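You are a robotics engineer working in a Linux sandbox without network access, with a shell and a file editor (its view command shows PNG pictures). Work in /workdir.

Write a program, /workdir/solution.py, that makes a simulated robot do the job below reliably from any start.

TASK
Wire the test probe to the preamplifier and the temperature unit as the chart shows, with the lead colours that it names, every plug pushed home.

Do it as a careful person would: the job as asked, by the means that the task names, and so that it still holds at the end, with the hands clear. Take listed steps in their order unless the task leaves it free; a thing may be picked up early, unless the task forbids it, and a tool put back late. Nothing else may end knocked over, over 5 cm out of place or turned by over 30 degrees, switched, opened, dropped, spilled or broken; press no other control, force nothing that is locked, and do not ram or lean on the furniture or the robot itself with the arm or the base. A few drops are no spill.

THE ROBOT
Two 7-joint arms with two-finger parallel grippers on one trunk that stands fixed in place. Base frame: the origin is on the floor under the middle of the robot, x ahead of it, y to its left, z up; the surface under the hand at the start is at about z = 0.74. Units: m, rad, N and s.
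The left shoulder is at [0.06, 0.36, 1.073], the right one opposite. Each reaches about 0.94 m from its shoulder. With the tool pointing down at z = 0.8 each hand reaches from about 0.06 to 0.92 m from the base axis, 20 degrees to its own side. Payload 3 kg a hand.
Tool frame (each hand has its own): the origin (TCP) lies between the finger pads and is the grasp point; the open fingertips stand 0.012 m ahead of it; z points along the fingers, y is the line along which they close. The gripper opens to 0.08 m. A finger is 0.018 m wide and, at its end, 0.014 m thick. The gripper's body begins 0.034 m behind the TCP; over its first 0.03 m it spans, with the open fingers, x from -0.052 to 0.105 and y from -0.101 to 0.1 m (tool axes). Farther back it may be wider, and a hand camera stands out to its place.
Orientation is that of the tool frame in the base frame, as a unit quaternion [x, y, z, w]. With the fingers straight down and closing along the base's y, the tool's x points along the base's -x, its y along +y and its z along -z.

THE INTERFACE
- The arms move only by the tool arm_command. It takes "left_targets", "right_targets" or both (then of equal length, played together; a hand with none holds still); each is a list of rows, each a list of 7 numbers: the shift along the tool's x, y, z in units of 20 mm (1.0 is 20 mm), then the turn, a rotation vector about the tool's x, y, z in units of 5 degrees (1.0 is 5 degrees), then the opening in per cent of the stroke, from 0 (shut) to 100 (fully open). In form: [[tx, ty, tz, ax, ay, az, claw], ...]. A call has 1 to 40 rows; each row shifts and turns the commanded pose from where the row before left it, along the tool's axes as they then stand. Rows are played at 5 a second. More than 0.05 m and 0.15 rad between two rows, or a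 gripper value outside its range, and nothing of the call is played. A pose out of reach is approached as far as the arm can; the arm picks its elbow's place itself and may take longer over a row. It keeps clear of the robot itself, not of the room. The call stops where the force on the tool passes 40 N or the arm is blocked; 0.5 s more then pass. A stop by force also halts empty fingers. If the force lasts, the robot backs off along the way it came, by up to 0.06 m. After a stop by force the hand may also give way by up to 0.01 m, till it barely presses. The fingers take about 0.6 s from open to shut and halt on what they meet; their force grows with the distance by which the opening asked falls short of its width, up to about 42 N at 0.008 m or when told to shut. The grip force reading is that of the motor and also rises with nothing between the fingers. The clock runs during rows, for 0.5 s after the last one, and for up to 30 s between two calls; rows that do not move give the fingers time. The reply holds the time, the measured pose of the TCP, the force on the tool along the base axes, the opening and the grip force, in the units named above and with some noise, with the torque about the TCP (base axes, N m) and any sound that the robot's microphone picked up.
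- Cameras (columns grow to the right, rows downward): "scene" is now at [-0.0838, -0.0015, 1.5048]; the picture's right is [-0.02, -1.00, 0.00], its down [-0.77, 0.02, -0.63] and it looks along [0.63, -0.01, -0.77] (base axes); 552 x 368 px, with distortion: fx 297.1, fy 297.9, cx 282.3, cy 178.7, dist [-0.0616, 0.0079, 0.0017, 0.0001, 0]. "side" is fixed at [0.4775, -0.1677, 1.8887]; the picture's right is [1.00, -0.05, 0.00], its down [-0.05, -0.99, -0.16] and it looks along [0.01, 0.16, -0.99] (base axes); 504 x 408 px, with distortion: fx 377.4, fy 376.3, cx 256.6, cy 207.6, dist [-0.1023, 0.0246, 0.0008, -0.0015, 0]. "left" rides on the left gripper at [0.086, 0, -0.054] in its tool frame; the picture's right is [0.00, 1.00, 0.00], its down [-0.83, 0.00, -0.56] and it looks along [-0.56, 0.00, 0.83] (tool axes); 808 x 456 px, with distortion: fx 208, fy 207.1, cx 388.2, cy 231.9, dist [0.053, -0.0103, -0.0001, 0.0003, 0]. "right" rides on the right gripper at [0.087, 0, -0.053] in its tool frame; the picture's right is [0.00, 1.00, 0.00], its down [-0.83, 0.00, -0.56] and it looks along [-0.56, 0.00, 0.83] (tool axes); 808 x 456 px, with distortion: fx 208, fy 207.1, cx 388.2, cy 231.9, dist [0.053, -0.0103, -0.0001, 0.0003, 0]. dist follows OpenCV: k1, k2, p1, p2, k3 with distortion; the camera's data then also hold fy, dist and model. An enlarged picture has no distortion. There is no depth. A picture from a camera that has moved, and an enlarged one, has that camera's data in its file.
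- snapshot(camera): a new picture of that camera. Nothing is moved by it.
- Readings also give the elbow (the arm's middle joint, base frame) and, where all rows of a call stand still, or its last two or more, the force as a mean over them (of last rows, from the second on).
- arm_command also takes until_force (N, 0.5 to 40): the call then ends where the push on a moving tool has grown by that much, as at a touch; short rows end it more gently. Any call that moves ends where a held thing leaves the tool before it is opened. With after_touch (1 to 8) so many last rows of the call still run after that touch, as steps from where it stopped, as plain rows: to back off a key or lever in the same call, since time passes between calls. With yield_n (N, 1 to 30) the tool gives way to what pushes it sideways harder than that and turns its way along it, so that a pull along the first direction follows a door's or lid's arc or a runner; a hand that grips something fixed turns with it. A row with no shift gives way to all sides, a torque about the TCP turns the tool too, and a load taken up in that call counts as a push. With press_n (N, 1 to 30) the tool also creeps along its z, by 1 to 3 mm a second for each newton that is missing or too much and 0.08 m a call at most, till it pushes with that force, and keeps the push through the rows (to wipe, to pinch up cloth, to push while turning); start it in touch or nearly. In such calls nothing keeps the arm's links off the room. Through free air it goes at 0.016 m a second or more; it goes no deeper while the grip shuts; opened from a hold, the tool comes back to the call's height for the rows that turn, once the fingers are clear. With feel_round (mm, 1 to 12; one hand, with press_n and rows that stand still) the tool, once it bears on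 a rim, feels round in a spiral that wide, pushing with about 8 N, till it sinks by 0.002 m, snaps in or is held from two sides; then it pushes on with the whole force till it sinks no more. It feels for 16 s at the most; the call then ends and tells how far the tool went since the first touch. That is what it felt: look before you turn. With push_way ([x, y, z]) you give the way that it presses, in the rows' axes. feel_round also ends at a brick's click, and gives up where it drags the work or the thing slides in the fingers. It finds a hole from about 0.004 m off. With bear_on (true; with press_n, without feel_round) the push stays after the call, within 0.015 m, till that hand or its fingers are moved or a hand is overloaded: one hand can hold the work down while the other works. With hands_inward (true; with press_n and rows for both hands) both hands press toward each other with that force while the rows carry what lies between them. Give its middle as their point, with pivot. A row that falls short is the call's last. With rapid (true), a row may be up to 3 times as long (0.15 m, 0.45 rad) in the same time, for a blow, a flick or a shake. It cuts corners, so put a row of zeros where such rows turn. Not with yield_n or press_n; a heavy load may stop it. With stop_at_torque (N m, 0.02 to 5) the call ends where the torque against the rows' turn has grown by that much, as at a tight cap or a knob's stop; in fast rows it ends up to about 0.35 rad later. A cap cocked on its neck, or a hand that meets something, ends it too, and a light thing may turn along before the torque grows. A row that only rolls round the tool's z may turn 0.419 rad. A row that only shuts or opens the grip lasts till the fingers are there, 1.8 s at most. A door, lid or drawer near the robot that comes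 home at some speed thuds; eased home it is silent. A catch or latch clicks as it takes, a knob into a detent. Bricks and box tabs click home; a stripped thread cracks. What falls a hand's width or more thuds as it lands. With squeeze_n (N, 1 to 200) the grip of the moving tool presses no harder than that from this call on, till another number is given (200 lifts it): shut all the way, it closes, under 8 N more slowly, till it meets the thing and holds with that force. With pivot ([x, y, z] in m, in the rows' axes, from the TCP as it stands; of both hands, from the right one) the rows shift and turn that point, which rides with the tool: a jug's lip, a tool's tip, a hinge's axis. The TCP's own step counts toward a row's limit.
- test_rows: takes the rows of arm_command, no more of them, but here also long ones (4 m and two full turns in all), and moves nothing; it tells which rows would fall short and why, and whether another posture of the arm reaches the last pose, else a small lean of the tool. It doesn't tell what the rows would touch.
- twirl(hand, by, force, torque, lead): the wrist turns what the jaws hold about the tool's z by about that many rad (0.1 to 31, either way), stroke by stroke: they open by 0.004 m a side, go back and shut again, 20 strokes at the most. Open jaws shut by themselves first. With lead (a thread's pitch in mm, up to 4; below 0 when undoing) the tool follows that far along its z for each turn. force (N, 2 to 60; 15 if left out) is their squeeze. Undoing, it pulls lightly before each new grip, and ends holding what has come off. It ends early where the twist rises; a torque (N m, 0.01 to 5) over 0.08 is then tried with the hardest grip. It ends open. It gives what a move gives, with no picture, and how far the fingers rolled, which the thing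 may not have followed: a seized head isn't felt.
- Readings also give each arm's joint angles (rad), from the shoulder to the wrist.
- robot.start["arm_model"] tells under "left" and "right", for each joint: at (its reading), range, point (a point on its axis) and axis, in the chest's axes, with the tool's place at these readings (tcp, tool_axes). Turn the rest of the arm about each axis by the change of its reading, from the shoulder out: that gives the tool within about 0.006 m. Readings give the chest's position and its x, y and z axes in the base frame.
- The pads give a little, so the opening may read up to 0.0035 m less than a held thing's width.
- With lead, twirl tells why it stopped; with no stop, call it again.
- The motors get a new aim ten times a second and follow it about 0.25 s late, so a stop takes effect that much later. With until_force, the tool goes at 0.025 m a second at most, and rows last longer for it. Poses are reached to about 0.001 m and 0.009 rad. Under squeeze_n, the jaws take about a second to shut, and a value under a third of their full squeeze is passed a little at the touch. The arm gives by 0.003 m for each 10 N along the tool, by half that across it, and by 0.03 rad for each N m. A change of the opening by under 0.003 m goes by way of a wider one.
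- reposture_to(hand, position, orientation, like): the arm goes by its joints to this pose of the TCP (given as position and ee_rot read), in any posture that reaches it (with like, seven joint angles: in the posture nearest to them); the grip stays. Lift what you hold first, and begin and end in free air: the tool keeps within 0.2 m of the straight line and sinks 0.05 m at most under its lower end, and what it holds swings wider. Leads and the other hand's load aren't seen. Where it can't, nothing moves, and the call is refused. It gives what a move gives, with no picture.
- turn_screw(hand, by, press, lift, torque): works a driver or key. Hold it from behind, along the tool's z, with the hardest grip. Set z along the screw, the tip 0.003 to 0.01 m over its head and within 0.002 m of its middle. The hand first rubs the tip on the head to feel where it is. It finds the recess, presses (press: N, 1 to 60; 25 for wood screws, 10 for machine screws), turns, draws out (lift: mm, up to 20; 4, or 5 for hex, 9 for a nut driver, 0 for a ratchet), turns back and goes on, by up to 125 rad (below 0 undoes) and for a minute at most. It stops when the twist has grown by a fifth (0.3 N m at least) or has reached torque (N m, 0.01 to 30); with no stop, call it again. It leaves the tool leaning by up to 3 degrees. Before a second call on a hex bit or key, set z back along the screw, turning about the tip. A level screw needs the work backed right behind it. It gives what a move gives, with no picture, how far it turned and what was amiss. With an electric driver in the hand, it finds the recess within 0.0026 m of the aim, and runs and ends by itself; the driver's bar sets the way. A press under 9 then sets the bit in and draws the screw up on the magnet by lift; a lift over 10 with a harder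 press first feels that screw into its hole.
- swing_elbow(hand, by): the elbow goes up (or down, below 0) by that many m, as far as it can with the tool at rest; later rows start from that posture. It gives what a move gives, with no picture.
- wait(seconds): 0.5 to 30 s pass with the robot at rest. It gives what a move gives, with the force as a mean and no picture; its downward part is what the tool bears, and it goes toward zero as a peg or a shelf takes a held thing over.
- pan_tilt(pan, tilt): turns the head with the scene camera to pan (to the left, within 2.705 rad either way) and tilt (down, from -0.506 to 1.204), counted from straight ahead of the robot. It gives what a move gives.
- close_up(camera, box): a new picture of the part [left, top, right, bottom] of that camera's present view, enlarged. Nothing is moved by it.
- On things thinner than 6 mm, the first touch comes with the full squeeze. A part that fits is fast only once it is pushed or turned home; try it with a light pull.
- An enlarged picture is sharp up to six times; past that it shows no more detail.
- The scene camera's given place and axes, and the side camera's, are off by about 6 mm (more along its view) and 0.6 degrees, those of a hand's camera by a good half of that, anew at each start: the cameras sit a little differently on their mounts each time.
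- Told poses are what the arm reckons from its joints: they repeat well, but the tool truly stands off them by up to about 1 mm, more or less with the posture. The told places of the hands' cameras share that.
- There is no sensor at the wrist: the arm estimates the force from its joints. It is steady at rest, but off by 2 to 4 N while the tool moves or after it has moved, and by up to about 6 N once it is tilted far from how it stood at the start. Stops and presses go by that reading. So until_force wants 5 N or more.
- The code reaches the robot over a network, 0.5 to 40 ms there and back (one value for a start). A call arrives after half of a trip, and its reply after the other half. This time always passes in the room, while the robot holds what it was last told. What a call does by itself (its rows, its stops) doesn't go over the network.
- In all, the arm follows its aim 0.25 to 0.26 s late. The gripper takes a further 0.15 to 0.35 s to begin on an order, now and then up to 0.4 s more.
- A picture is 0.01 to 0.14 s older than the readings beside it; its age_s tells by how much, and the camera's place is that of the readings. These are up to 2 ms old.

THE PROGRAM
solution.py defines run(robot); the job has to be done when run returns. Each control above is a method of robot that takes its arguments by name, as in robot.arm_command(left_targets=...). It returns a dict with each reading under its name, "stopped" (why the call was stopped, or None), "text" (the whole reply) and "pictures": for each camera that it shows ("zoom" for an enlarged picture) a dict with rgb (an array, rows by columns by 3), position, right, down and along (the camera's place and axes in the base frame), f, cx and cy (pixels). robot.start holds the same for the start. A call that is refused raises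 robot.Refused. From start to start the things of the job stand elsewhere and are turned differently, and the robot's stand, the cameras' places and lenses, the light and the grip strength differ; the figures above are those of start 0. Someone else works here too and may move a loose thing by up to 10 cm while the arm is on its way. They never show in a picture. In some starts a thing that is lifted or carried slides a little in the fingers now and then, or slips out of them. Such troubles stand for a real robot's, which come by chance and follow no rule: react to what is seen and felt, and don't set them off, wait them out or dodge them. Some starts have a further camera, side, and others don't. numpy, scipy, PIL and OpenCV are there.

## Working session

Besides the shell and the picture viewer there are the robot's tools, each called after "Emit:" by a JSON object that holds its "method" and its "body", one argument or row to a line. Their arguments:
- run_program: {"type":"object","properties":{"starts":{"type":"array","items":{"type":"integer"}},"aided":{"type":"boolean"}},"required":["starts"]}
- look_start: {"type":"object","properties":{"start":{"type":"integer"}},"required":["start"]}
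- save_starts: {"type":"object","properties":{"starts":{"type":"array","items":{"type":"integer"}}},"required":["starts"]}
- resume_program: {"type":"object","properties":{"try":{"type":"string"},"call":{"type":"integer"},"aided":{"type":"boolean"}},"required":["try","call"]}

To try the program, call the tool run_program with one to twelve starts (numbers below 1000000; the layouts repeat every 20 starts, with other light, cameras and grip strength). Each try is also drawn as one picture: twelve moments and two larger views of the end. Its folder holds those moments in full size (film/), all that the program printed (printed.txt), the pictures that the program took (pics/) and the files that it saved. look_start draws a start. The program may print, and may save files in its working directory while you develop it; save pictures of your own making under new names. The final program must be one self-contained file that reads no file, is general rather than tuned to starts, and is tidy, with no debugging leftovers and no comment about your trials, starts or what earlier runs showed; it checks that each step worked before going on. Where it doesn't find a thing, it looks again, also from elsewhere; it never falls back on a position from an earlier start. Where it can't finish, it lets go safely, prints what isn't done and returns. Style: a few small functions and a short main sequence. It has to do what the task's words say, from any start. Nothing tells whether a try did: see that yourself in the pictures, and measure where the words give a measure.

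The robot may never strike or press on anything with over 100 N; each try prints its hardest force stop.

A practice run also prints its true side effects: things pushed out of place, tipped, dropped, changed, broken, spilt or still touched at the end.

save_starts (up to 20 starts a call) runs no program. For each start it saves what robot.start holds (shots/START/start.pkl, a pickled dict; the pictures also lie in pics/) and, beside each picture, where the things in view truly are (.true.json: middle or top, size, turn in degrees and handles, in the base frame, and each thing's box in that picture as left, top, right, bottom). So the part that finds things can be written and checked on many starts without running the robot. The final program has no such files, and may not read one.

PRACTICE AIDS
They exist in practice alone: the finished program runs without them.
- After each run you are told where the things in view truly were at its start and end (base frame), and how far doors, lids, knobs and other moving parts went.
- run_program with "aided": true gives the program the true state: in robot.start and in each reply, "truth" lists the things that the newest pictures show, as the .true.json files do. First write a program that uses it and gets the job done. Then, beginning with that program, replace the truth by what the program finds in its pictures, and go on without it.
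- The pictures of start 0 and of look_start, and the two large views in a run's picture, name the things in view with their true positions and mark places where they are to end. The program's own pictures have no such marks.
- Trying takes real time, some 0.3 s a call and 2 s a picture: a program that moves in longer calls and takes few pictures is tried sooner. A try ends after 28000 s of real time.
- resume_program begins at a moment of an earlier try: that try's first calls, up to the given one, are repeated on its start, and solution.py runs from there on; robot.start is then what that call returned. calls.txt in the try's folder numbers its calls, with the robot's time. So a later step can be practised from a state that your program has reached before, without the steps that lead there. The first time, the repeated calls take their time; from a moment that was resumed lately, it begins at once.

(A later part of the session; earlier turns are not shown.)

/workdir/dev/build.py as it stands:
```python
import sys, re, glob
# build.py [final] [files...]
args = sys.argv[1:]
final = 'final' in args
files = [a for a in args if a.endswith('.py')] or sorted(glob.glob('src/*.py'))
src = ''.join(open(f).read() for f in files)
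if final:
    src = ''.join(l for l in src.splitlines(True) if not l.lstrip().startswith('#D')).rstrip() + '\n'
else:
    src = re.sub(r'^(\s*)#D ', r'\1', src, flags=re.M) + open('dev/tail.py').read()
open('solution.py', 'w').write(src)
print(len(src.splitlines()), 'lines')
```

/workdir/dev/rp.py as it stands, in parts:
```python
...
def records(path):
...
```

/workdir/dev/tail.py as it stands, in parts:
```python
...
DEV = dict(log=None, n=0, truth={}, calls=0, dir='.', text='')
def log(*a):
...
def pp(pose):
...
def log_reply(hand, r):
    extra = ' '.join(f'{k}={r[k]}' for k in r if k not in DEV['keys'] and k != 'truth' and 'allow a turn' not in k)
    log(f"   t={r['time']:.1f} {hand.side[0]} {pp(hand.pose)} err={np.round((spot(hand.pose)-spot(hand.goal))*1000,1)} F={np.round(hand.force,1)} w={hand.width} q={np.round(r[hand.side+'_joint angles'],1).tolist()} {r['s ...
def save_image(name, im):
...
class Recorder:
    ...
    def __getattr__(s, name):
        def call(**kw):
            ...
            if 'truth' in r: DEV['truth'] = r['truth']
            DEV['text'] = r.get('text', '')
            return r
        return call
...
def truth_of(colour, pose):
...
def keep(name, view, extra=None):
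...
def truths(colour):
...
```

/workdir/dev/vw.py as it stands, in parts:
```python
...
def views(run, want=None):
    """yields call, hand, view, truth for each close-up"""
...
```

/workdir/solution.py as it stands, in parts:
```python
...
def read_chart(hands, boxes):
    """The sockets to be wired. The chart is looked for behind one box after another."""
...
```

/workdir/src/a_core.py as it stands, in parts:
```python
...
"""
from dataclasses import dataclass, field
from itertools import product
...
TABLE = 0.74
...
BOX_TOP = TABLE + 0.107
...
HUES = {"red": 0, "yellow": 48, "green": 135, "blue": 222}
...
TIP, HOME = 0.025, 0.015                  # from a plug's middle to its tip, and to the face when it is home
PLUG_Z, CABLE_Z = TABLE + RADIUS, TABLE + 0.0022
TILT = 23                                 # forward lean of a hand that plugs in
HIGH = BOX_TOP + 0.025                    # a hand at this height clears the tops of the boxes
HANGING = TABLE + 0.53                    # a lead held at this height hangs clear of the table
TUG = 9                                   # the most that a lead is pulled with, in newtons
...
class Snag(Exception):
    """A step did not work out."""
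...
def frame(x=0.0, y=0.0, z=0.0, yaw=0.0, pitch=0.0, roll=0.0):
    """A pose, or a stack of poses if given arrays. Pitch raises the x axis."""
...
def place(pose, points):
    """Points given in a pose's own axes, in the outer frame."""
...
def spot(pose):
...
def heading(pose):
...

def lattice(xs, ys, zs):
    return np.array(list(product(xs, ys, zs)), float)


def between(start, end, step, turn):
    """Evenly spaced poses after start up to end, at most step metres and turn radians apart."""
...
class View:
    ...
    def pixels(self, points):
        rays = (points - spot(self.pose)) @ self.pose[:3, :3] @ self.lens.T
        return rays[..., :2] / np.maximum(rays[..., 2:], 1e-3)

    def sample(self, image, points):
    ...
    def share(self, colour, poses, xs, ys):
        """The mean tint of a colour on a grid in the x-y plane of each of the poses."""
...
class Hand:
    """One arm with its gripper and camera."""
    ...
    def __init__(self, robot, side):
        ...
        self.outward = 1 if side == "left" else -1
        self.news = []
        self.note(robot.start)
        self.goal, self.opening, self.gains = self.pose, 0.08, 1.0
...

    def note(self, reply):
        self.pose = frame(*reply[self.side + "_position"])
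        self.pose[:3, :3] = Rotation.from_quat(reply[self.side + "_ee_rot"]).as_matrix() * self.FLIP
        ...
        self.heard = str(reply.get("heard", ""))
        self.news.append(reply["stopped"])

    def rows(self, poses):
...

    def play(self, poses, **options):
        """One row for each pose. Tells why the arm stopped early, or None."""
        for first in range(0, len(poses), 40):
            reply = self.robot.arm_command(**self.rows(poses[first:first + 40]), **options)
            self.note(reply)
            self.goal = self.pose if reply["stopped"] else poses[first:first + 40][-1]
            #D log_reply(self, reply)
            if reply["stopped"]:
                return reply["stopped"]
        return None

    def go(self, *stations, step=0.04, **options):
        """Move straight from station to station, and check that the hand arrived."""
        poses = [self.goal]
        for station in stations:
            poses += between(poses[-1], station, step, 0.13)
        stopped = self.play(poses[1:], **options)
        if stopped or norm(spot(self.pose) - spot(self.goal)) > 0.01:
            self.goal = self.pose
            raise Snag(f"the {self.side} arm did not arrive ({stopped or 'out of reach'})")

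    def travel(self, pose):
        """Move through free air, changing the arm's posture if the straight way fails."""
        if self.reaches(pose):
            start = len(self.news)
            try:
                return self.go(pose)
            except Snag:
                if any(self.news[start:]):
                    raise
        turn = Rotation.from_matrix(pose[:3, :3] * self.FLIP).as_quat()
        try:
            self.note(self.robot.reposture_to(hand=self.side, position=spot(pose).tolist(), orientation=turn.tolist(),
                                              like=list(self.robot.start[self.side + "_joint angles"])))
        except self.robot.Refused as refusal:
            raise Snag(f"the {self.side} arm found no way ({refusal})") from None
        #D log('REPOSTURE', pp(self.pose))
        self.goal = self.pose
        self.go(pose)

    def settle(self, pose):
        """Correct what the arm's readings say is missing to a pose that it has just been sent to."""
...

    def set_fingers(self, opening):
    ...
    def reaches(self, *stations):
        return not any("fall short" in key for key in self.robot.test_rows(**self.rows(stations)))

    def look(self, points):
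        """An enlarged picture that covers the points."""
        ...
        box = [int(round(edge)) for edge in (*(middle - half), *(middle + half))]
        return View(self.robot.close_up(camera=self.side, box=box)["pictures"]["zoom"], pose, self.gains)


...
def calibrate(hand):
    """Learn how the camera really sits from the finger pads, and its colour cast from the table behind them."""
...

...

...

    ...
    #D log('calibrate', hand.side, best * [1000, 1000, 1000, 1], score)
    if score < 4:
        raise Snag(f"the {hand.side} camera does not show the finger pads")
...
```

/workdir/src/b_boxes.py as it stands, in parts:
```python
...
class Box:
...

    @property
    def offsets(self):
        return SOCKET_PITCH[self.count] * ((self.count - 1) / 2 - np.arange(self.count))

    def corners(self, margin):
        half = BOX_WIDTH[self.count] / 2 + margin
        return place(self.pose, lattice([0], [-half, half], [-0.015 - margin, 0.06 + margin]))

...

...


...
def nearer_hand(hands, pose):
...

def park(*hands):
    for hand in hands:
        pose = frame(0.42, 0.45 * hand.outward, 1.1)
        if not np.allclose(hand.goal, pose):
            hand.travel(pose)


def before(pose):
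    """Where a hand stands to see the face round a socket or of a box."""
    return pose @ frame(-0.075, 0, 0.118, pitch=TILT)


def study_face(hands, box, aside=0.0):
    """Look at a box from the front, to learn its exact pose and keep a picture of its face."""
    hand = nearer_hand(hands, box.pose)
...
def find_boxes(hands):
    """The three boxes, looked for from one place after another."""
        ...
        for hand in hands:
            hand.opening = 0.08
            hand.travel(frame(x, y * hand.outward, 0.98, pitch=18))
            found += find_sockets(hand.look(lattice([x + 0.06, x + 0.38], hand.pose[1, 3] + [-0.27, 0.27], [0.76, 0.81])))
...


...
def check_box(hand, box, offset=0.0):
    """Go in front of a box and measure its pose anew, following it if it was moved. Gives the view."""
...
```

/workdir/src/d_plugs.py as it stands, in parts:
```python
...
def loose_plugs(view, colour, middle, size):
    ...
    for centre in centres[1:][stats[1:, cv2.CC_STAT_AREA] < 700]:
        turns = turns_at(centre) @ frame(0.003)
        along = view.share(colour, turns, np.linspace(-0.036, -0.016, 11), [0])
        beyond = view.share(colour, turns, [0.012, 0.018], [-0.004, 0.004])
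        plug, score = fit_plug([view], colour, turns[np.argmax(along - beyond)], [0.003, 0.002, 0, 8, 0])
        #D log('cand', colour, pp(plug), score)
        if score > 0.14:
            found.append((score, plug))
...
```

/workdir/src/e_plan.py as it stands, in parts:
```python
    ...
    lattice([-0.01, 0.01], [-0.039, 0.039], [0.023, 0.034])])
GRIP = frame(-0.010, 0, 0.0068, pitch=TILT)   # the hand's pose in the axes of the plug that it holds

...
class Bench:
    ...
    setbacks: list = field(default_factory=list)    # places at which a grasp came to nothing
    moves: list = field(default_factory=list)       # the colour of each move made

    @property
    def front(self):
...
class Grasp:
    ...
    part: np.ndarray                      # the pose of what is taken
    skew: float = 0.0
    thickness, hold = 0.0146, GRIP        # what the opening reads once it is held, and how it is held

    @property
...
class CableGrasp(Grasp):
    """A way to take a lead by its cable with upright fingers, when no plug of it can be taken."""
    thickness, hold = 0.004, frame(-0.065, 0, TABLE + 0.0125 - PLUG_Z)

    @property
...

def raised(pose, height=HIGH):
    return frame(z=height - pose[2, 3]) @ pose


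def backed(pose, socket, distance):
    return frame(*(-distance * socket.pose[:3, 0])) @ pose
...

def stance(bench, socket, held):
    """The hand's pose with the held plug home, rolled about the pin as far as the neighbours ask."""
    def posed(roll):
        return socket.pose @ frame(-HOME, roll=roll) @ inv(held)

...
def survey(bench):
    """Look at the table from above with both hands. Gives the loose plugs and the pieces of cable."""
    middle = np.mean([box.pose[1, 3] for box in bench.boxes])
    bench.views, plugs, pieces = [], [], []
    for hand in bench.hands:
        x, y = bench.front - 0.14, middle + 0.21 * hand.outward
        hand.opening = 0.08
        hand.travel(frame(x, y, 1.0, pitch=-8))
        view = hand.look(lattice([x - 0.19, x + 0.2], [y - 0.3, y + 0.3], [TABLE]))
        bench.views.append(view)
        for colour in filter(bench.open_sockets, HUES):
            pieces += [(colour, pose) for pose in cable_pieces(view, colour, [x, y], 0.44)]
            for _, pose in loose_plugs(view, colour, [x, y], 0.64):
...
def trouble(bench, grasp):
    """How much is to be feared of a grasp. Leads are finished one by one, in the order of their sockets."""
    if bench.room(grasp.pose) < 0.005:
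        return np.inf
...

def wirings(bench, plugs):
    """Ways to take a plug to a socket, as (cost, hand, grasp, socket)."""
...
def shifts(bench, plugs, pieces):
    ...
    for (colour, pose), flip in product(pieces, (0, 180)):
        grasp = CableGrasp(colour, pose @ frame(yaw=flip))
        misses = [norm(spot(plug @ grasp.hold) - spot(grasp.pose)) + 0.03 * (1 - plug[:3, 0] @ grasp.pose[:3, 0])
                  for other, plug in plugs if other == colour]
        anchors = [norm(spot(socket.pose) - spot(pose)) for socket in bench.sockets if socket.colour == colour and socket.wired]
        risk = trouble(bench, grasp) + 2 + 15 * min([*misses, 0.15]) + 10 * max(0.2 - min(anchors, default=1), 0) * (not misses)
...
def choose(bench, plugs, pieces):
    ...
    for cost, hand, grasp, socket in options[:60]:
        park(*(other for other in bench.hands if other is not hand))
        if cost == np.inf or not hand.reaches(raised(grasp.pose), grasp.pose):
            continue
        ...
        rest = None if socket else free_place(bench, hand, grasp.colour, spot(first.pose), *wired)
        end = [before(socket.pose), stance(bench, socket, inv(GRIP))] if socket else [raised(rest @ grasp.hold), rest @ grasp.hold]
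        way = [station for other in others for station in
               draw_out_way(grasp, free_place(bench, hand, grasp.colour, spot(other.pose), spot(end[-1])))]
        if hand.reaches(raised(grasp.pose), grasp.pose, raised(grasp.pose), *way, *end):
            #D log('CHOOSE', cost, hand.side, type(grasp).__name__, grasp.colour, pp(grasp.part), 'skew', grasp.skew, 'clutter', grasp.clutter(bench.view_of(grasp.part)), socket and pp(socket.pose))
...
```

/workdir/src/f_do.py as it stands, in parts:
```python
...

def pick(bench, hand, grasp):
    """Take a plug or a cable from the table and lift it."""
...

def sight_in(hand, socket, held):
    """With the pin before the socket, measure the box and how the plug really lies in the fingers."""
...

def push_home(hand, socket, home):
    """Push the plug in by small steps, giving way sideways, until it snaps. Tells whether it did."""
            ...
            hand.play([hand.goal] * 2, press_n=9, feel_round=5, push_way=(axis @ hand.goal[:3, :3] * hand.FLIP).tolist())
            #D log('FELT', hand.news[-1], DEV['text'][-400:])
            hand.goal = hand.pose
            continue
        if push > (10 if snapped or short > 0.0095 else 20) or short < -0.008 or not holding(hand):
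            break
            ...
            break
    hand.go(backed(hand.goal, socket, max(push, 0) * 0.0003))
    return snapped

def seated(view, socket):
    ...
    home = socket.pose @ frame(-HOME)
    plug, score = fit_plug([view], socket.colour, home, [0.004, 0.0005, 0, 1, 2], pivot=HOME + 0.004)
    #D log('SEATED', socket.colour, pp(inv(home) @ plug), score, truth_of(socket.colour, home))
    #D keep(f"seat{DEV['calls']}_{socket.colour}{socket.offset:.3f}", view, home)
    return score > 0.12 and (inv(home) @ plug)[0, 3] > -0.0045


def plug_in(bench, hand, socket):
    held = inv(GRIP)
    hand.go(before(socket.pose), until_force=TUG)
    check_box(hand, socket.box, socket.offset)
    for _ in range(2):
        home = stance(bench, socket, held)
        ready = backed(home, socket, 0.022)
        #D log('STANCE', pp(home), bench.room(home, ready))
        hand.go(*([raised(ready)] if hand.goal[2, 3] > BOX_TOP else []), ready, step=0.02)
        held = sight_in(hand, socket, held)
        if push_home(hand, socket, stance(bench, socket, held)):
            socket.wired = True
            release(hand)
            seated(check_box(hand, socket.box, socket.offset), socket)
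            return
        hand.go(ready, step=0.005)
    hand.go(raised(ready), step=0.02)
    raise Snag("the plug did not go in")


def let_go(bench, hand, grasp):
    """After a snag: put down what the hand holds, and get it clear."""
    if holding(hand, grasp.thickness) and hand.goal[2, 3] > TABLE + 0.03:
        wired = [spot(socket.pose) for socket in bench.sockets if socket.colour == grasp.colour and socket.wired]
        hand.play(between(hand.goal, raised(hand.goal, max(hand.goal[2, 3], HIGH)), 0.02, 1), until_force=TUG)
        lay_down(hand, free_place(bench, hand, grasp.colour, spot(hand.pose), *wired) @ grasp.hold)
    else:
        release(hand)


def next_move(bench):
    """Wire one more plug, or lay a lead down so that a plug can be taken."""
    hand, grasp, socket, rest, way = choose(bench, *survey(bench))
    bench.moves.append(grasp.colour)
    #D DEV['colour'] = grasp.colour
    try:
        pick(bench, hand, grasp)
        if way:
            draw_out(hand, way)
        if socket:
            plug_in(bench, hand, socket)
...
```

```bash
cd /workdir && python3 - <<'E'
import re
s=open('src/d_plugs.py').read()
old=s[s.index("        turns = turns_at(centre) @ frame(0.003)\n"):s.index("        #D log('cand'")]
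new='''        turns = turns_at(centre)
        along = view.share(colour, turns, np.linspace(-0.026, -0.012, 8), [-0.002, 0, 0.002])
        beyond = view.share(colour, turns, [0.015, 0.021], [-0.004, 0.004])
        plug, score = max((fit_plug([view], colour, turns[np.argmax(along - beyond)] @ frame(yaw=flip) @ frame(0.003),
                                    [0.003, 0.002, 0, 8, 0]) for flip in (0, 180)), key=lambda fit: fit[1])
'''
open('src/d_plugs.py','w').write(s.replace(old,new))
E
python3 dev/build.py >/dev/null; time python3 dev/t11.py 015_start0 015_start1 015_start2 015_start3 | grep -v "015_start1.*yellow"
```

```text
015_start0 101 survey red (0.5355 -0.3462 0.7480 y-49.6 p-0.0 r0.0) 0.23 err -173 89 0.748
015_start0 108 hover red (0.5351 -0.3460 0.7480 y-49.2 p-0.0 r0.0) 0.45 err -172 89 0.748
015_start1 665 hover green (0.5334 0.0463 0.7480 y-10.0 p-0.0 r0.0) 0.14 err -57 90 0.748
015_start1 682 hover green (0.5328 0.0477 0.7480 y-10.6 p-0.0 r0.0) 0.14 err -58 90 0.748
015_start1 699 hover green (0.5313 0.0420 0.7480 y-132.5 p-0.0 r0.0) 0.2 err -180 90 0.748
015_start1 716 green false (0.5263 0.0358 0.7480 y50.3 p-0.0 r0.0) 0.15
302 bad 17 false 1
real	1m34.193s
user	1m34.774s
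sys	0m0.404s
```

```bash
cd /workdir && grep -hE "CHOOSE|MEASURE|SNAG" runs/015_start[0-3]/log.txt | sed -E 's/ p-?0.0 r0.0//g; s/0\.7480 //g' | awk '/CHOOSE/{printf "\n%s %s %s %s %s skew %s cl %s", $1,$3,$5,$6,$9,$11,$13} /MEASURE/{for(i=1;i<=NF;i++) if($i=="clutter") printf " | hover %s score %s", $(i+1), $(i-1)} /SNAG/{$1="";printf " %s", $0}' | cut -c1-170
```

```text
[54] -0.0374 Grasp red y-11.0) skew 0 cl 0.0 | hover 0.0 score 0.4182
[105] -2.9108 Grasp red y-49.7) skew 0 cl 0.0 | hover 0.0 score 0.426
[153] 0.2499 Grasp yellow y-7.2) skew 0 cl 0.0 | hover 0.0 score 0.495
[207] -2.9189 Grasp yellow y-43.1) skew 0 cl 0.0 | hover 0.0 score 0.4611
[255] 0.4092 Grasp blue y18.2) skew 0 cl 0.0 | hover 0.0 score 0.401
[306] -2.94 Grasp blue y-16.7) skew 0 cl 0.0 | hover 0.0 score 0.4026
[354] 0.44 Grasp green y-23.3) skew 0 cl 0.0 | hover 0.0 score 0.3231
[406] -2.9682 Grasp green y22.6) skew 0 cl 0.0 | hover 0.0 score 0.3349  SNAG the left arm did not arrive (out of reach)
[459] 2.0541 CableGrasp green 0.7422 skew skew cl clutter  SNAG2 the left arm found no way (it found no way there; nothing moved)
[54] 0.1448 Grasp red y-0.1) skew 0 cl 0.0 | hover 0.0 score 0.4563
[106] -3.0306 Grasp red y-24.1) skew 0 cl 0.0 | hover 0.0 score 0.4911
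[154] 0.5179 Grasp blue y8.7) skew 0 cl 0.0 | hover 0.0 score 0.4175
[205] -2.6886 Grasp blue y-59.9) skew 30 cl 0.0 | hover 0.0 score 0.3486
[253] 0.7001 Grasp green y1.1) skew 0 cl 0.0 | hover 0.0 score 0.3488
[301] -2.4512 Grasp green y90.2) skew 0 cl 0.0 | hover 0.0 score 0.337
[352] 0.5534 Grasp yellow y-41.7) skew 0 cl 0.0 | hover 0.0 score 0.4573
[404] -1.7947 Grasp yellow y-39.1) skew -15 cl 0.034 | hover 0.037 score 0.4175
[472] 1.656 CableGrasp green 0.7422 skew skew cl clutter  SNAG the left arm did not arrive (stopped in row 5 (left hand): the force on the tool changed by as much as was 
[496] -1.9892 Grasp green y12.0) skew 0 cl 0.0 | hover 0.0 score 0.3131  SNAG the plug did not go in
[576] -1.3604 Grasp green y-54.6) skew 15 cl 0.0  SNAG the plug is no longer there
[591] 0.1397 Grasp green y-54.7) skew 15 cl 0.0  SNAG the plug is no longer there
[606] 1.6399 Grasp green y-54.3) skew 15 cl 0.0  SNAG the plug is no longer there
[621] 2.6496 CableGrasp green 0.7422 skew skew cl clutter  SNAG something is in the way of the fingers
[639] 3.2099 CableGrasp green 0.7422 skew skew cl clutter
[662] 1.3273 Grasp green y20.0) skew -30 cl 0.0 | hover 0.0 score 0.3145  SNAG there is no room for the hand
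[679] 2.8265 Grasp green y20.3) skew -30 cl 0.0 | hover 0.0 score 0.3149  SNAG there is no room for the hand
[696] 4.327 Grasp green y19.7) skew -30 cl 0.0 | hover 0.0 score 0.3057  SNAG there is no room for the hand
[713] 5.438 CableGrasp green 0.7422 skew skew cl clutter
[736] 2.9729 Grasp green y-20.0) skew 0 cl 0.0 | hover 0.0 score 0.3259
[54] 0.0301 Grasp red y-9.7) skew 0 cl 0.0 | hover 0.0 score 0.4703
[104] -3.0471 Grasp red y21.8) skew 0 cl 0.0 | hover 0.0 score 0.4889
[151] 0.4024 Grasp yellow y18.4) skew 0 cl 0.0 | hover 0.0 score 0.5242
[202] -3.0577 Grasp yellow y33.1) skew 0 cl 0.0 | hover 0.0 score 0.5224
[317] 2.8132 Grasp blue y-6.1) skew 30 cl 0.0833 | hover 0.0864 score 0.3603  SNAG the left arm did not arrive (stopped in row 1 (left hand): the force on the tool change
[344] 0.9537 Grasp blue y4.8) skew 0 cl 0.0 | hover 0.0 score 0.4028
[395] -2.3412 Grasp blue y-57.1) skew 15 cl 0.0 | hover 0.0 score 0.3714
[457] 2.4788 CableGrasp green 0.7422 skew skew cl clutter
[485] 1.1428 Grasp green y4.9) skew 0 cl 0.0 | hover 0.0 score 0.3454  SNAG2 the left arm found no way (it found no way there; nothing moved)
[54] 0.2299 Grasp red y15.9) skew 0 cl 0.0 | hover 0.0 score 0.4678
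[106] -2.9962 Grasp red y17.4) skew 0 cl 0.0 | hover 0.0 score 0.4827
[153] 0.5518 Grasp yellow y16.8) skew 0 cl 0.0 | hover 0.0 score 0.4944
[205] -2.9745 Grasp yellow y-45.0) skew 0 cl 0.0 | hover 0.0 score 0.4565
[254] 1.2208 Grasp green y26.5) skew -30 cl 0.0 | hover 0.0 score 0.3563  SNAG the left arm did not arrive (stopped in row 6 (left hand): the force on the tool changed by
[281] 1.4824 Grasp green y36.3) skew 0 cl 0.0062 | hover 0.0 score 0.3681
[329] -2.4263 Grasp green y-32.0) skew 15 cl 0.0 | hover 0.0 score 0.3443
[377] 2.5457 CableGrasp blue 0.7422 skew skew cl clutter
[403] 1.2473 Grasp blue y-16.9) skew 15 cl 0.0 | hover 0.0 score 0.4122
[454] -1.6131 Grasp blue y-50.5) skew 30 cl 0.0247 | hover 0.0309 score 0.4157
```

```bash
cd /workdir && grep -E "^\[(25[89]|26[0-9]|270)\]" runs/015_start3/log.txt | cut -c1-330; grep -E "^\[(32[5-9]|33[0-1])\]" runs/015_start2/log.txt | cut -c1-330; python3 - <<'E'
import sys; sys.path.insert(0,'dev')
from rp import *
rec=list(records('runs/015_start3'))
print(rec[265][2]['text'][:1500])
E
```

```text
[258]    t=345.6 l (0.4624 -0.2451 0.7994 y-4.8 p23.0 r0.2) err=[ 0.1 -1.4 -0.6] F=[-0.4 -1.5  1.5] w=0.0498 q=[1.7, 1.1, -0.9, 1.6, 0.7, 0.6, 0.7]  
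[259] MEASURE (0.4690 -0.2405 0.7482 y23.6 p-2.8 r0.1) 0.3563 clutter 0.0 T[ 1.1  0.1 -0.1] y2 tilt90
[259] FLAT (0.4694 -0.2405 0.7480 y24.8 p-0.0 r0.0) 0.3483 T[0.8 0.2 0. ] y1 tilt90
[260]    t=347.6 l (0.4623 -0.2453 0.7746 y-5.3 p23.1 r0.1) err=[-0.2 -1.6 -0.2] F=[ 2.1 -1.   2.8] w=0.0347 q=[1.7, 1.2, -0.8, 1.6, 0.7, 0.6, 0.6]  
[261]    t=348.3 l (0.4636 -0.2441 0.7746 y-5.3 p23.1 r0.1) err=[ 1.  -2.  -0.4] F=[ 2.3 -1.2  1.4] w=0.0347 q=[1.7, 1.2, -0.8, 1.6, 0.7, 0.6, 0.6]  
[262]    t=350.0 l (0.4633 -0.2443 0.7551 y-5.1 p23.1 r-0.4) err=[ 0.7 -2.2  0.1] F=[ 0.8 -1.4  1.8] w=0.0347 q=[1.7, 1.2, -0.8, 1.5, 0.8, 0.5, 0.6]  
[263]    t=351.6 l (0.4633 -0.2442 0.7550 y-5.1 p23.1 r-0.4) err=[ 0.7 -2.1  0. ] F=[ 0.1 -1.5  0.4] w=0.0149 q=[1.7, 1.2, -0.8, 1.5, 0.8, 0.5, 0.6]  left_mean force=[0.3, -1.58, 0.8] right_mean force=[0.36, 2.52, -0.3]
[264]    t=356.8 l (0.4624 -0.2442 0.8721 y-5.1 p23.1 r-0.4) err=[-0.2 -2.1  0.1] F=[ 1.2 -0.4 -1.1] w=0.0149 q=[1.8, 1.0, -0.9, 1.6, 0.7, 0.7, 0.6]  
[265]    t=366.0 l (0.4640 -0.2462 1.0811 y-2.3 p23.2 r-0.1) err=[0. 0. 0.] F=[ 0.1 -1.9 -0.2] w=0.0149 q=[1.9, 0.8, -1.2, 1.5, 0.5, 1.0, 0.7] stopped in row 6 (left hand): the force on the tool changed by as much as was asked; the commanded pose now lies on the row's line, as far along as the tool got stopped in row 6 (left han
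[265] SNAG the left arm did not arrive (stopped in row 6 (left hand): the force on the tool changed by as much as was asked; the commanded pose now lies on the row's line, as far along as the tool got)
[266]    t=366.7 l (0.4638 -0.2464 1.0807 y-2.3 p23.2 r-0.1) err=[-0.2 -0.2 -0.4] F=[-0.5 -1.2  0.8] w=0.0149 q=[1.9, 0.8, -1.2, 1.5, 0.5, 1.0, 0.7]  left_mean force=[-0.41, -1.44, 0.66] right_mean force=[1.45, 0.6, 0.28]
[266] PLACE green (0.4659 -0.1991 0.7480 y0.0 p-0.0 r0.0) 1.1766
[267]    t=376.1 l (0.4843 -0.1996 0.8711 y0.1 p22.8 r-0.0) err=[-1.6 -0.5 -0.9] F=[ 0.4 -1.   3. ] w=0.0149 q=[1.8, 1.0, -1.0, 1.7, 0.7, 0.6, 0.7]  
[268]    t=380.8 l (0.4543 -0.1989 0.7690 y0.1 p22.7 r-0.0) err=[-1.6  0.2 -0.8] F=[ 0.  -0.3  1.2] w=0.0149 q=[1.8, 1.1, -0.8, 1.7, 0.8, 0.5, 0.7]  
[269]    t=382.2 l (0.4538 -0.1991 0.7551 y0.1 p22.8 r-0.1) err=[-2.1 -0.  -0.7] F=[ 1.  -0.7  3.3] w=0.0149 q=[1.8, 1.1, -0.8, 1.7, 0.8, 0.5, 0.7]  
[270]    t=383.5 l (0.4539 -0.1991 0.7551 y0.1 p22.8 r-0.0) err=[-2.  -0.  -0.7] F=[ 1.3 -1.4  1.7] w=0.0267 q=[1.8, 1.1, -0.8, 1.7, 0.8, 0.5, 0.7]  left_mean force=[1.47, -1.2, 2.08] right_mean force=[1.91, 0.49, 0.85]
[325]    t=359.6 l (0.4254 0.1808 0.7550 y23.6 p23.0 r0.1) err=[-1.2 -0.7 -0. ] F=[ 0.9 -1.  -0.9] w=0.0349 q=[1.5, 0.7, -0.9, 2.7, -0.8, -0.3, 1.9]  
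[326]    t=361.3 l (0.4254 0.1807 0.7550 y23.6 p23.0 r0.1) err=[-1.2 -0.8 -0. ] F=[ 0.9 -1.1 -1.1] w=0.0148 q=[1.5, 0.7, -0.9, 2.7, -0.8, -0.3, 1.9]  left_mean force=[0.9, -1.12, -0.93] right_mean force=[0.06, -0.89, 0.28]
[327]    t=366.5 l (0.4261 0.1814 0.8722 y23.6 p23.0 r0.1) err=[-0.5 -0.1  0.2] F=[ 2.2 -1.  -2.6] w=0.0148 q=[2.2, 0.2, -1.7, 2.8, -0.8, 0.2, 1.7]  
[328]    t=368.7 l (0.4274 0.1823 0.9032 y21.9 p22.9 r0.0) err=[0. 0. 0.] F=[ 6.1 -0.2 -5.5] w=0.0148 q=[2.7, 0.2, -2.2, 2.8, -0.5, 0.2, 1.4] stopped in row 1 (left hand): the force on the tool changed by as much as was asked; the commanded pose now lies on the row's line, as far along as the tool got stopped in row 1 (left hand
[328] SNAG the left arm did not arrive (stopped in row 1 (left hand): the force on the tool changed by as much as was asked; the commanded pose now lies on the row's line, as far along as the tool got)
[329]    t=369.4 l (0.4271 0.1819 0.9034 y21.9 p22.9 r0.0) err=[-0.3 -0.4  0.2] F=[ 5.9  0.2 -6. ] w=0.0148 q=[2.7, 0.2, -2.2, 2.8, -0.5, 0.2, 1.4]  left_mean force=[5.91, -0.14, -5.97] right_mean force=[1.05, -1.22, 1.08]
[329] PLACE blue (0.4800 0.1225 0.7480 y0.0 p-0.0 r0.0) 0.7665
[330]    t=374.1 l (0.4982 0.1211 0.8727 y-0.2 p23.3 r0.1) err=[-1.8 -1.4  0.7] F=[-0.1 -0.3 -1.5] w=0.0148 q=[1.3, 0.3, -0.8, 2.6, -0.5, 0.0, 1.0]  
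[331]    t=378.8 l (0.4684 0.1214 0.7704 y-0.2 p23.3 r0.1) err=[-1.6 -1.1  0.6] F=[ 0.3 -1.6 -2.9] w=0.0148 q=[1.2, 0.6, -0.7, 2.6, -0.4, -0.3, 1.1]  
time: 366.0
left_position: [0.464, -0.2462, 1.0811]
left_ee_rot: [0.02, 0.979, -0.005, 0.201]
left_wrist_force: [0.1, -1.9, -0.2]
left_ft_torque: [0.13, -0.15, -0.31]
left_gripper_width: 0.0149
left_grip_force: 35.9
left_joint angles: [1.899, 0.801, -1.183, 1.496, 0.482, 1.03, 0.721]
left_elbow: [0.0522, 0.1, 1.27]
right_position: [0.4203, -0.4493, 1.1015]
right_ee_rot: [-0.001, 1.0, 0.007, -0.003]
right_wrist_force: [1.4, 1.3, 0.5]
right_ft_torque: [-0.24, 0.13, -0.07]
right_gripper_width: 0.0799
right_grip_force: 0.0
right_joint angles: [-0.079, -0.576, -0.15, 2.541, -0.075, 1.18, -0.178]
right_elbow: [-0.044, -0.3639, 1.3822]
left joints allow a turn about the tool's z of: [4.712, -1.571]
chest position: [0.0001, 0.0001, 1.073]
chest axes: [[1.0, 0.0, 0.0], [0.0, 1.0, -0.0001], [0.0, 0.0001, 1.0]]
head pan, tilt: [0.021, 0.927]
stopped in row 6 (left hand): the force on the tool changed by as much as was asked; the commanded pose now lies on the row's line, as far along as the tool got
```

```bash
cd /workdir && cp -r src dev/src_v2 && python3 - <<'E'
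def sub(path, pairs):
    s=open(path).read()
    for a,b in pairs:
        if isinstance(a,tuple):
            i=s.index(a[0]); j=s.index(a[1],i) if a[1] else len(s); s=s[:i]+b+s[j:]
        else:
            assert s.count(a)==1,(path,a,s.count(a)); s=s.replace(a,b)
    open(path,'w').write(s)
open('dev/sub.py','w').write('''def sub(path, pairs):
    s=open(path).read()
    for a,b in pairs:
        if isinstance(a,tuple):
            i=s.index(a[0]); j=s.index(a[1],i) if a[1] else len(s); s=s[:i]+b+s[j:]
        else:
            assert s.count(a)==1,(path,a,s.count(a)); s=s.replace(a,b)
    open(path,'w').write(s)
''')
sub('src/a_core.py',[
("HANGING = TABLE + 0.53 ", "OVERHEAD = TABLE + 0.32                   # and at this height what stands on them\nHANGING = TABLE + 0.53 "),
("        self.news = []\n",""),
("        self.news.append(reply[\"stopped\"])\n",'''        self.joints = reply[self.side + "_joint angles"]
        self.stopped = reply["stopped"]

    def order(self, control, **arguments):
        try:
            return getattr(self.robot, control)(**arguments)
        except self.robot.Refused as refusal:
            raise Snag(f"the {self.side} arm refused ({refusal})") from None
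'''),
(("    def play(self","    def settle(self"),'''    def play(self, poses, **options):
        """One row for each pose. Tells whether the arm stopped early."""
        for first in range(0, len(poses), 40):
            self.note(self.order("arm_command", **self.rows(poses[first:first + 40]), **options))
            self.goal = self.pose if self.stopped else poses[first:first + 40][-1]
            #D log_reply(self, DEV['reply'])
            if self.stopped:
                break
        return bool(self.stopped)

    def check_arrival(self):
        if self.stopped or norm(spot(self.pose) - spot(self.goal)) > 0.01:
            self.goal = self.pose
            raise Snag(f"the {self.side} arm did not arrive ({self.stopped or 'out of reach'})")

    def go(self, *stations, step=0.04, **options):
        """Move straight from station to station."""
        poses = [self.goal]
        for station in stations:
            poses += between(poses[-1], station, step, 0.13)
        self.play(poses[1:], **options)
        self.check_arrival()

    def carry(self, *stations):
        """Move slowly with a lead in the fingers, giving up where it keeps pulling or is lost."""
        for station in stations:
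            for _ in range(3):
                if not self.play(between(self.goal, station, 0.04, 0.13), until_force=TUG) or norm(self.force) > 6 or self.empty:
                    break
            self.check_arrival()

    def reposture(self, pose):
        """Go to a pose by the joints, in the posture nearest to the one that the arm started in."""
        turn = Rotation.from_matrix(pose[:3, :3] * self.FLIP).as_quat()
        self.note(self.order("reposture_to", hand=self.side, position=spot(pose).tolist(), orientation=turn.tolist(),
                             like=list(self.robot.start[self.side + "_joint angles"])))
        #D log('REPOSTURE', pp(self.pose), np.round(self.joints, 1).tolist())
        self.goal = self.pose
        self.go(pose)

    def travel(self, pose):
        """Move through free air, changing the arm's posture if the straight way is out of reach."""
        if not self.empty:
            self.carry(pose)
        elif self.reaches(pose):
            self.go(pose)
        else:
            self.reposture(pose)

'''),
("    def note(self, reply):\n",'''    @property
    def empty(self):
        return self.opening > 0 or self.width < 0.002

    def note(self, reply):
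'''),
('self.robot.test_rows(**self.rows(stations))','self.order("test_rows", **self.rows(stations))'),
('self.robot.close_up(camera=self.side, box=box)','self.order("close_up", camera=self.side, box=box)'),
(('    if score < 4:','    white ='),'''    if score > 4:
        hand.mount = hand.mount @ frame(*best)
'''),
("def lattice(xs",'''def raised(pose, height=HIGH):
    return frame(z=height - pose[2, 3]) @ pose


def lattice(xs'''),
])
sub('src/b_boxes.py',[
(("def park(","def before("),'''def park(*hands):
    """Take empty hands out of the way, and unwind their arms."""
    for hand in hands:
        pose = frame(0.42, 0.45 * hand.outward, 1.1)
        if hand.goal[2, 3] < BOX_TOP:
            hand.go(raised(hand.goal))
        hand.opening = 0.08
        if not np.allclose(hand.goal, pose):
            hand.travel(pose)
        if abs(hand.joints[2]) > 0.6:
            hand.reposture(pose)


'''),
("            hand.opening = 0.08\n            hand.travel(frame(x, y * hand.outward, 0.98","            hand.travel(frame(x, y * hand.outward, 0.98"),
])
sub('src/e_plan.py',[
("GRIP = frame(-0.010, 0, 0.0068, pitch=TILT)","GRIP = frame(-0.009, 0, 0.0076, pitch=TILT)"),
("    moves: list = field(default_factory=list)       # the colour of each move made\n","    moves: list = field(default_factory=list)       # the colour of each move made\n    snags: int = 0\n"),
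("    skew: float = 0.0\n","    skew: float = 0.0\n    slack: float = 0.0                    # the length of cable between the fingers and the plug\n"),
("    thickness, hold = 0.004, frame(-0.065, 0, TABLE + 0.0125 - PLUG_Z)\n","""    thickness = 0.004

    @property
    def hold(self):
        return frame(-self.slack, 0, TABLE + 0.0125 - PLUG_Z)
"""),
(("def raised(pose","def backed("),""),
(("    middle = np.mean([box.pose[1, 3]","        bench.views.append(view)"),'''    middle = np.mean([box.pose[1, 3] for box in bench.boxes])
    back, aside = ((0.14, 0.21), (0.17, 0.14), (0.12, 0.27))[bench.snags % 3]
    bench.views, plugs, pieces = [], [], []
    park(*bench.hands)
    for hand in bench.hands:
        x, y = bench.front - back, middle + aside * hand.outward
        hand.travel(frame(x, y, 1.0, pitch=-8))
        view = hand.look(lattice([x - 0.19, x + 0.2], [y - 0.3, y + 0.3], [TABLE]))
        park(hand)
'''),
(("    if bench.room(grasp.pose) < 0.005:","def wirings("),'''    room = bench.room(grasp.pose)
    if room < 0.005:
        return np.inf
    sockets, clutter = bench.open_sockets(grasp.colour), grasp.clutter(bench.view_of(grasp.part))
    turn = (2 * min(socket.pose[1, 3] for socket in sockets) if len(sockets) == 2 else -4) + bench.moves.count(grasp.colour) / 2
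    failures = sum(norm(point - spot(grasp.part)) < 0.02 for point in bench.setbacks)
    twist = abs(grasp.skew) / 100 + max(abs(heading(grasp.pose)) - 40, 0) / 80
    return turn + 1.5 * failures + twist + 25 * clutter + 40 * max(clutter - 0.04, 0) + 150 * max(0.013 - room, 0)


'''),
(("        grasp = CableGrasp(colour, pose @ frame(yaw=flip))","        anchors = ["),'''        piece = pose @ frame(yaw=flip)
        ends = [plug for other, plug in plugs if other == colour]
        misses = [norm(spot(plug @ frame(-0.065)) - spot(piece)) + 0.03 * (1 - plug[:3, 0] @ piece[:3, 0]) for plug in ends]
        grasp = CableGrasp(colour, piece, slack=min([norm(spot(plug) - spot(piece)) + 0.005 for plug in ends] + [0.12]))
'''),
("        park(*(other for other in bench.hands if other is not hand))\n",""),
])
sub('src/f_do.py',[
(("def pick(bench","def sight_in("),'''def sink(hand, height):
    """Lower the hand to a height, the last millimetres slowly. Tells whether it got there."""
    for above, step in ((0.003, 0.004), (0, 0.001)):
        if hand.play(between(hand.goal, frame(z=height + above - hand.pose[2, 3]) @ hand.goal, step, 1), until_force=8):
            break
    return hand.pose[2, 3] < height + 0.003


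def pick(bench, hand, grasp):
    """Take a plug or a cable from the table and lift it."""
    hand.opening = 0.05
    hand.travel(raised(grasp.pose, OVERHEAD))
    hand.go(raised(grasp.pose))
    grasp.part = (measure_cable if isinstance(grasp, CableGrasp) else measure_plug)(hand, grasp)
    if bench.room(grasp.pose) < 0.002:
        raise Snag("there is no room for the hand")
    hand.opening = grasp.opening
    hand.go(frame(z=0.02) @ grasp.pose, step=0.01, until_force=15)
    hand.settle(frame(z=0.02) @ grasp.pose)
    if not sink(hand, grasp.pose[2, 3]):
        raise Snag("something is in the way of the fingers")
    hand.set_fingers(0)
    if not holding(hand, grasp.thickness):
        raise Snag("the fingers did not close on the one thing")
    hand.carry(raised(hand.goal))


def release(hand):
    """Open the fingers a little and draw them off along their own line, then up."""
    hand.set_fingers(max(hand.width + 0.0115, hand.opening))
    clear = hand.goal @ frame(z=0.025)
    hand.go(clear, raised(clear, max(HIGH, clear[2, 3])), step=0.02)


def lay_down(hand, grasp, rest):
    """Bring the held lead's plug down at rest, backing up meanwhile so that it lies straight."""
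    pose, drift = rest @ grasp.hold, max(grasp.slack - 0.035, 0.03)
    hand.play(between(hand.goal, raised(frame(drift) @ pose, HIGH + grasp.slack / 3), 0.02, 0.1), until_force=TUG)
    hand.play(between(hand.goal, frame(-drift) @ raised(hand.goal, pose[2, 3] + 0.015), 0.02, 1), until_force=TUG)
    sink(hand, pose[2, 3] + 0.001)
    release(hand)


'''),
(("def sight_in(","def push_home("),'''def sight_in(hand, socket):
    """With the pin before the socket, see how the plug really lies in the fingers."""
    view = hand.look(place(socket.pose, lattice([0], [-0.085, 0.085], [-0.03, 0.04])))
    plug, score = fit_plug([view], socket.colour, hand.pose @ inv(GRIP), [0, 0, 0.002, 0, 3])
    #D log('SIGHT', pp(GRIP @ inv(hand.pose) @ plug), score, 'true in hand', truth_of(socket.colour, hand.pose @ inv(GRIP)))
    #D keep(f"sight{DEV['calls']}_{socket.colour}", view, hand.pose @ inv(GRIP))
    slip = GRIP @ inv(hand.pose) @ plug
    if score < 0.1 or slip[2, 0] > 0.2:
        raise Snag("the plug has slipped in the fingers")
    return place(slip, [TIP, 0, 0])[0, 2]


'''),
("hand.news[-1], ",""),
("short < -0.008","short < -0.005"),
("    hand.go(backed(hand.goal, socket, max(push, 0) * 0.0003))\n","    hand.play([backed(hand.goal, socket, max(push, 0) * 0.0003)])\n"),
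("[0.004, 0.0005, 0, 1, 2], pivot=HOME + 0.004)","[0.004, 0.0005, 0, 1, 0], pivot=HOME + 0.004)"),
("score > 0.12 and (inv(home)","score > 0.15 and (inv(home)"),
(("def plug_in(",None),'''def plug_in(bench, hand, socket):
    """Take the held plug to its socket and push it home. A second go allows for how it is seen to lie."""
    check_box(hand, socket.box, socket.offset)
    if not holding(hand):
        raise Snag("the plug has slipped in the fingers")
    home = stance(bench, socket)
    ready = backed(home, socket, 0.022)
    #D log('STANCE', pp(home), bench.room(home, ready))
    hand.carry(raised(ready))
    for allowance in (0, 1):
        hand.go(ready, step=0.01, until_force=15)
        socket.wired = push_home(hand, socket, frame(z=-allowance * sight_in(hand, socket)) @ home)
        if socket.wired:
            return release(hand)
    hand.go(ready, step=0.005)
    raise Snag("the plug did not go in")


def let_go(bench, hand, grasp):
    """After a snag: put down what the hand holds, and get it clear."""
    if hand.empty or hand.goal[2, 3] < TABLE + 0.03:
        return release(hand)
    wired = [spot(socket.pose) for socket in bench.sockets if socket.colour == grasp.colour and socket.wired]
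    hand.play(between(hand.goal, raised(hand.goal, max(hand.goal[2, 3], HIGH)), 0.02, 1), until_force=TUG)
    lay_down(hand, grasp, free_place(bench, hand, grasp.colour, spot(hand.pose), *wired))


def next_move(bench):
    """Wire one more plug, or lay a lead down so that a plug can be taken."""
    hand, grasp, socket, rest, way = choose(bench, *survey(bench))
    bench.moves.append(grasp.colour)
    #D DEV['colour'] = grasp.colour
    try:
        pick(bench, hand, grasp)
        hand.carry(*way)
        #D log('LAID', truths(DEV['colour']))
        if socket:
            plug_in(bench, hand, socket)
        else:
            lay_down(hand, grasp, rest)
    except Snag:
        bench.setbacks.append(spot(grasp.part))
        let_go(bench, hand, grasp)
        raise


def replug(bench, hand, socket):
    """Feel for a plug in a socket where none is seen home. If one is there, draw it out and plug it in anew."""
    socket.wired = False
    home = stance(bench, socket)
    above = home @ frame(z=0.025)
    hand.opening = 0.026
    try:
        hand.go(raised(above), above, backed(home, socket, 0.002), until_force=TUG)
        hand.set_fingers(0)
        if not holding(hand):
            raise Snag("a plug has come out")
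        hand.go(backed(home, socket, 0.022), step=0.002, until_force=15)
        hand.carry(raised(hand.goal))
        plug_in(bench, hand, socket)
    except Snag:
        let_go(bench, hand, Grasp(socket.colour, home))
        raise


def inspect(bench):
    """Look at every socket, from right in front of it if in doubt. Tells whether all plugs were found home."""
    for box in bench.boxes:
        park(*bench.hands)
        hand = nearer_hand(bench.hands, box.pose)
        view = check_box(hand, box)
        for socket in bench.sockets:
            if socket.box is box and not seated(view, socket) and not seated(check_box(hand, box, socket.offset), socket):
                replug(bench, hand, socket)
                return False
    return True


def wire(bench):
    """Make moves until every plug is in and is seen to be home."""
    for _ in range(32):
        try:
            if not all(socket.wired for socket in bench.sockets):
                next_move(bench)
            elif inspect(bench):
                #D print('wired', _, 'moves', bench.snags, 'snags')
                return
        except Snag as snag:
            #D log('SNAG', snag)
            bench.snags += 1
    loose = [colour for colour in HUES if bench.open_sockets(colour)]
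    raise Snag("these leads are not wired: " + ", ".join(loose) if loose else "not every plug was seen home")


def prepare(hands):
    """Set up the cameras, find the boxes and read the chart."""
    for hand in hands:
        hand.travel(frame(0.38, hand.pose[1, 3], 1.12))
    for hand in hands:
        calibrate(hand)
        park(hand)
    boxes = find_boxes(hands)
    return Bench(hands, boxes, read_chart(hands, boxes))


def run(robot):
    hands = [Hand(robot, "left"), Hand(robot, "right")]
    try:
        wire(prepare(hands))
    except Snag as snag:
        print("Not done:", snag)
    for hand in hands:
        with suppress(Snag):
            park(hand)
'''),
])
sub('src/a_core.py',[("from dataclasses import","from contextlib import suppress\nfrom dataclasses import")])
sub('src/e_plan.py',[
("def stance(bench, socket, held):","def stance(bench, socket):"),
("frame(-HOME, roll=roll) @ inv(held)","frame(-HOME, roll=roll) @ GRIP"),
("stance(bench, socket, inv(GRIP))","stance(bench, socket)"),
("if cost == np.inf or not hand.reaches(raised(grasp.pose), grasp.pose):","approach = raised(grasp.pose, OVERHEAD), grasp.pose\n        if cost == np.inf or not hand.reaches(*approach):"),
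("hand.reaches(raised(grasp.pose), grasp.pose, raised(grasp.pose), *way, *end)","hand.reaches(*approach, raised(grasp.pose), *way, *end)"),
])
sub('dev/tail.py',[("            DEV['text'] = r.get('text', '')\n","            DEV['text'] = r.get('text', ''); DEV['reply'] = r\n"),
("""f'{k}={r[k]}' for k in r if k not in DEV['keys'] and k != 'truth' and 'allow a turn' not in k)""","""f'{k}={r[k]}' for k in r if k not in DEV['keys'] and k != 'truth' and 'allow a turn' not in k and 'mean' not in k and 'stopped' not in k)"""),
("{r['stopped'] or ''}","{(r['stopped'] or '')[:90]}")])
sub('dev/rp.py',[("            return r\n        return call","            s.S.DEV['reply'] = r; s.S.DEV['text'] = r.get('text', '')\n            return r\n        return call")])
E
python3 dev/build.py && python3 -m pyflakes solution.py 2>/dev/null | head; python3 -c "import solution"
```

```text
1171 lines
```

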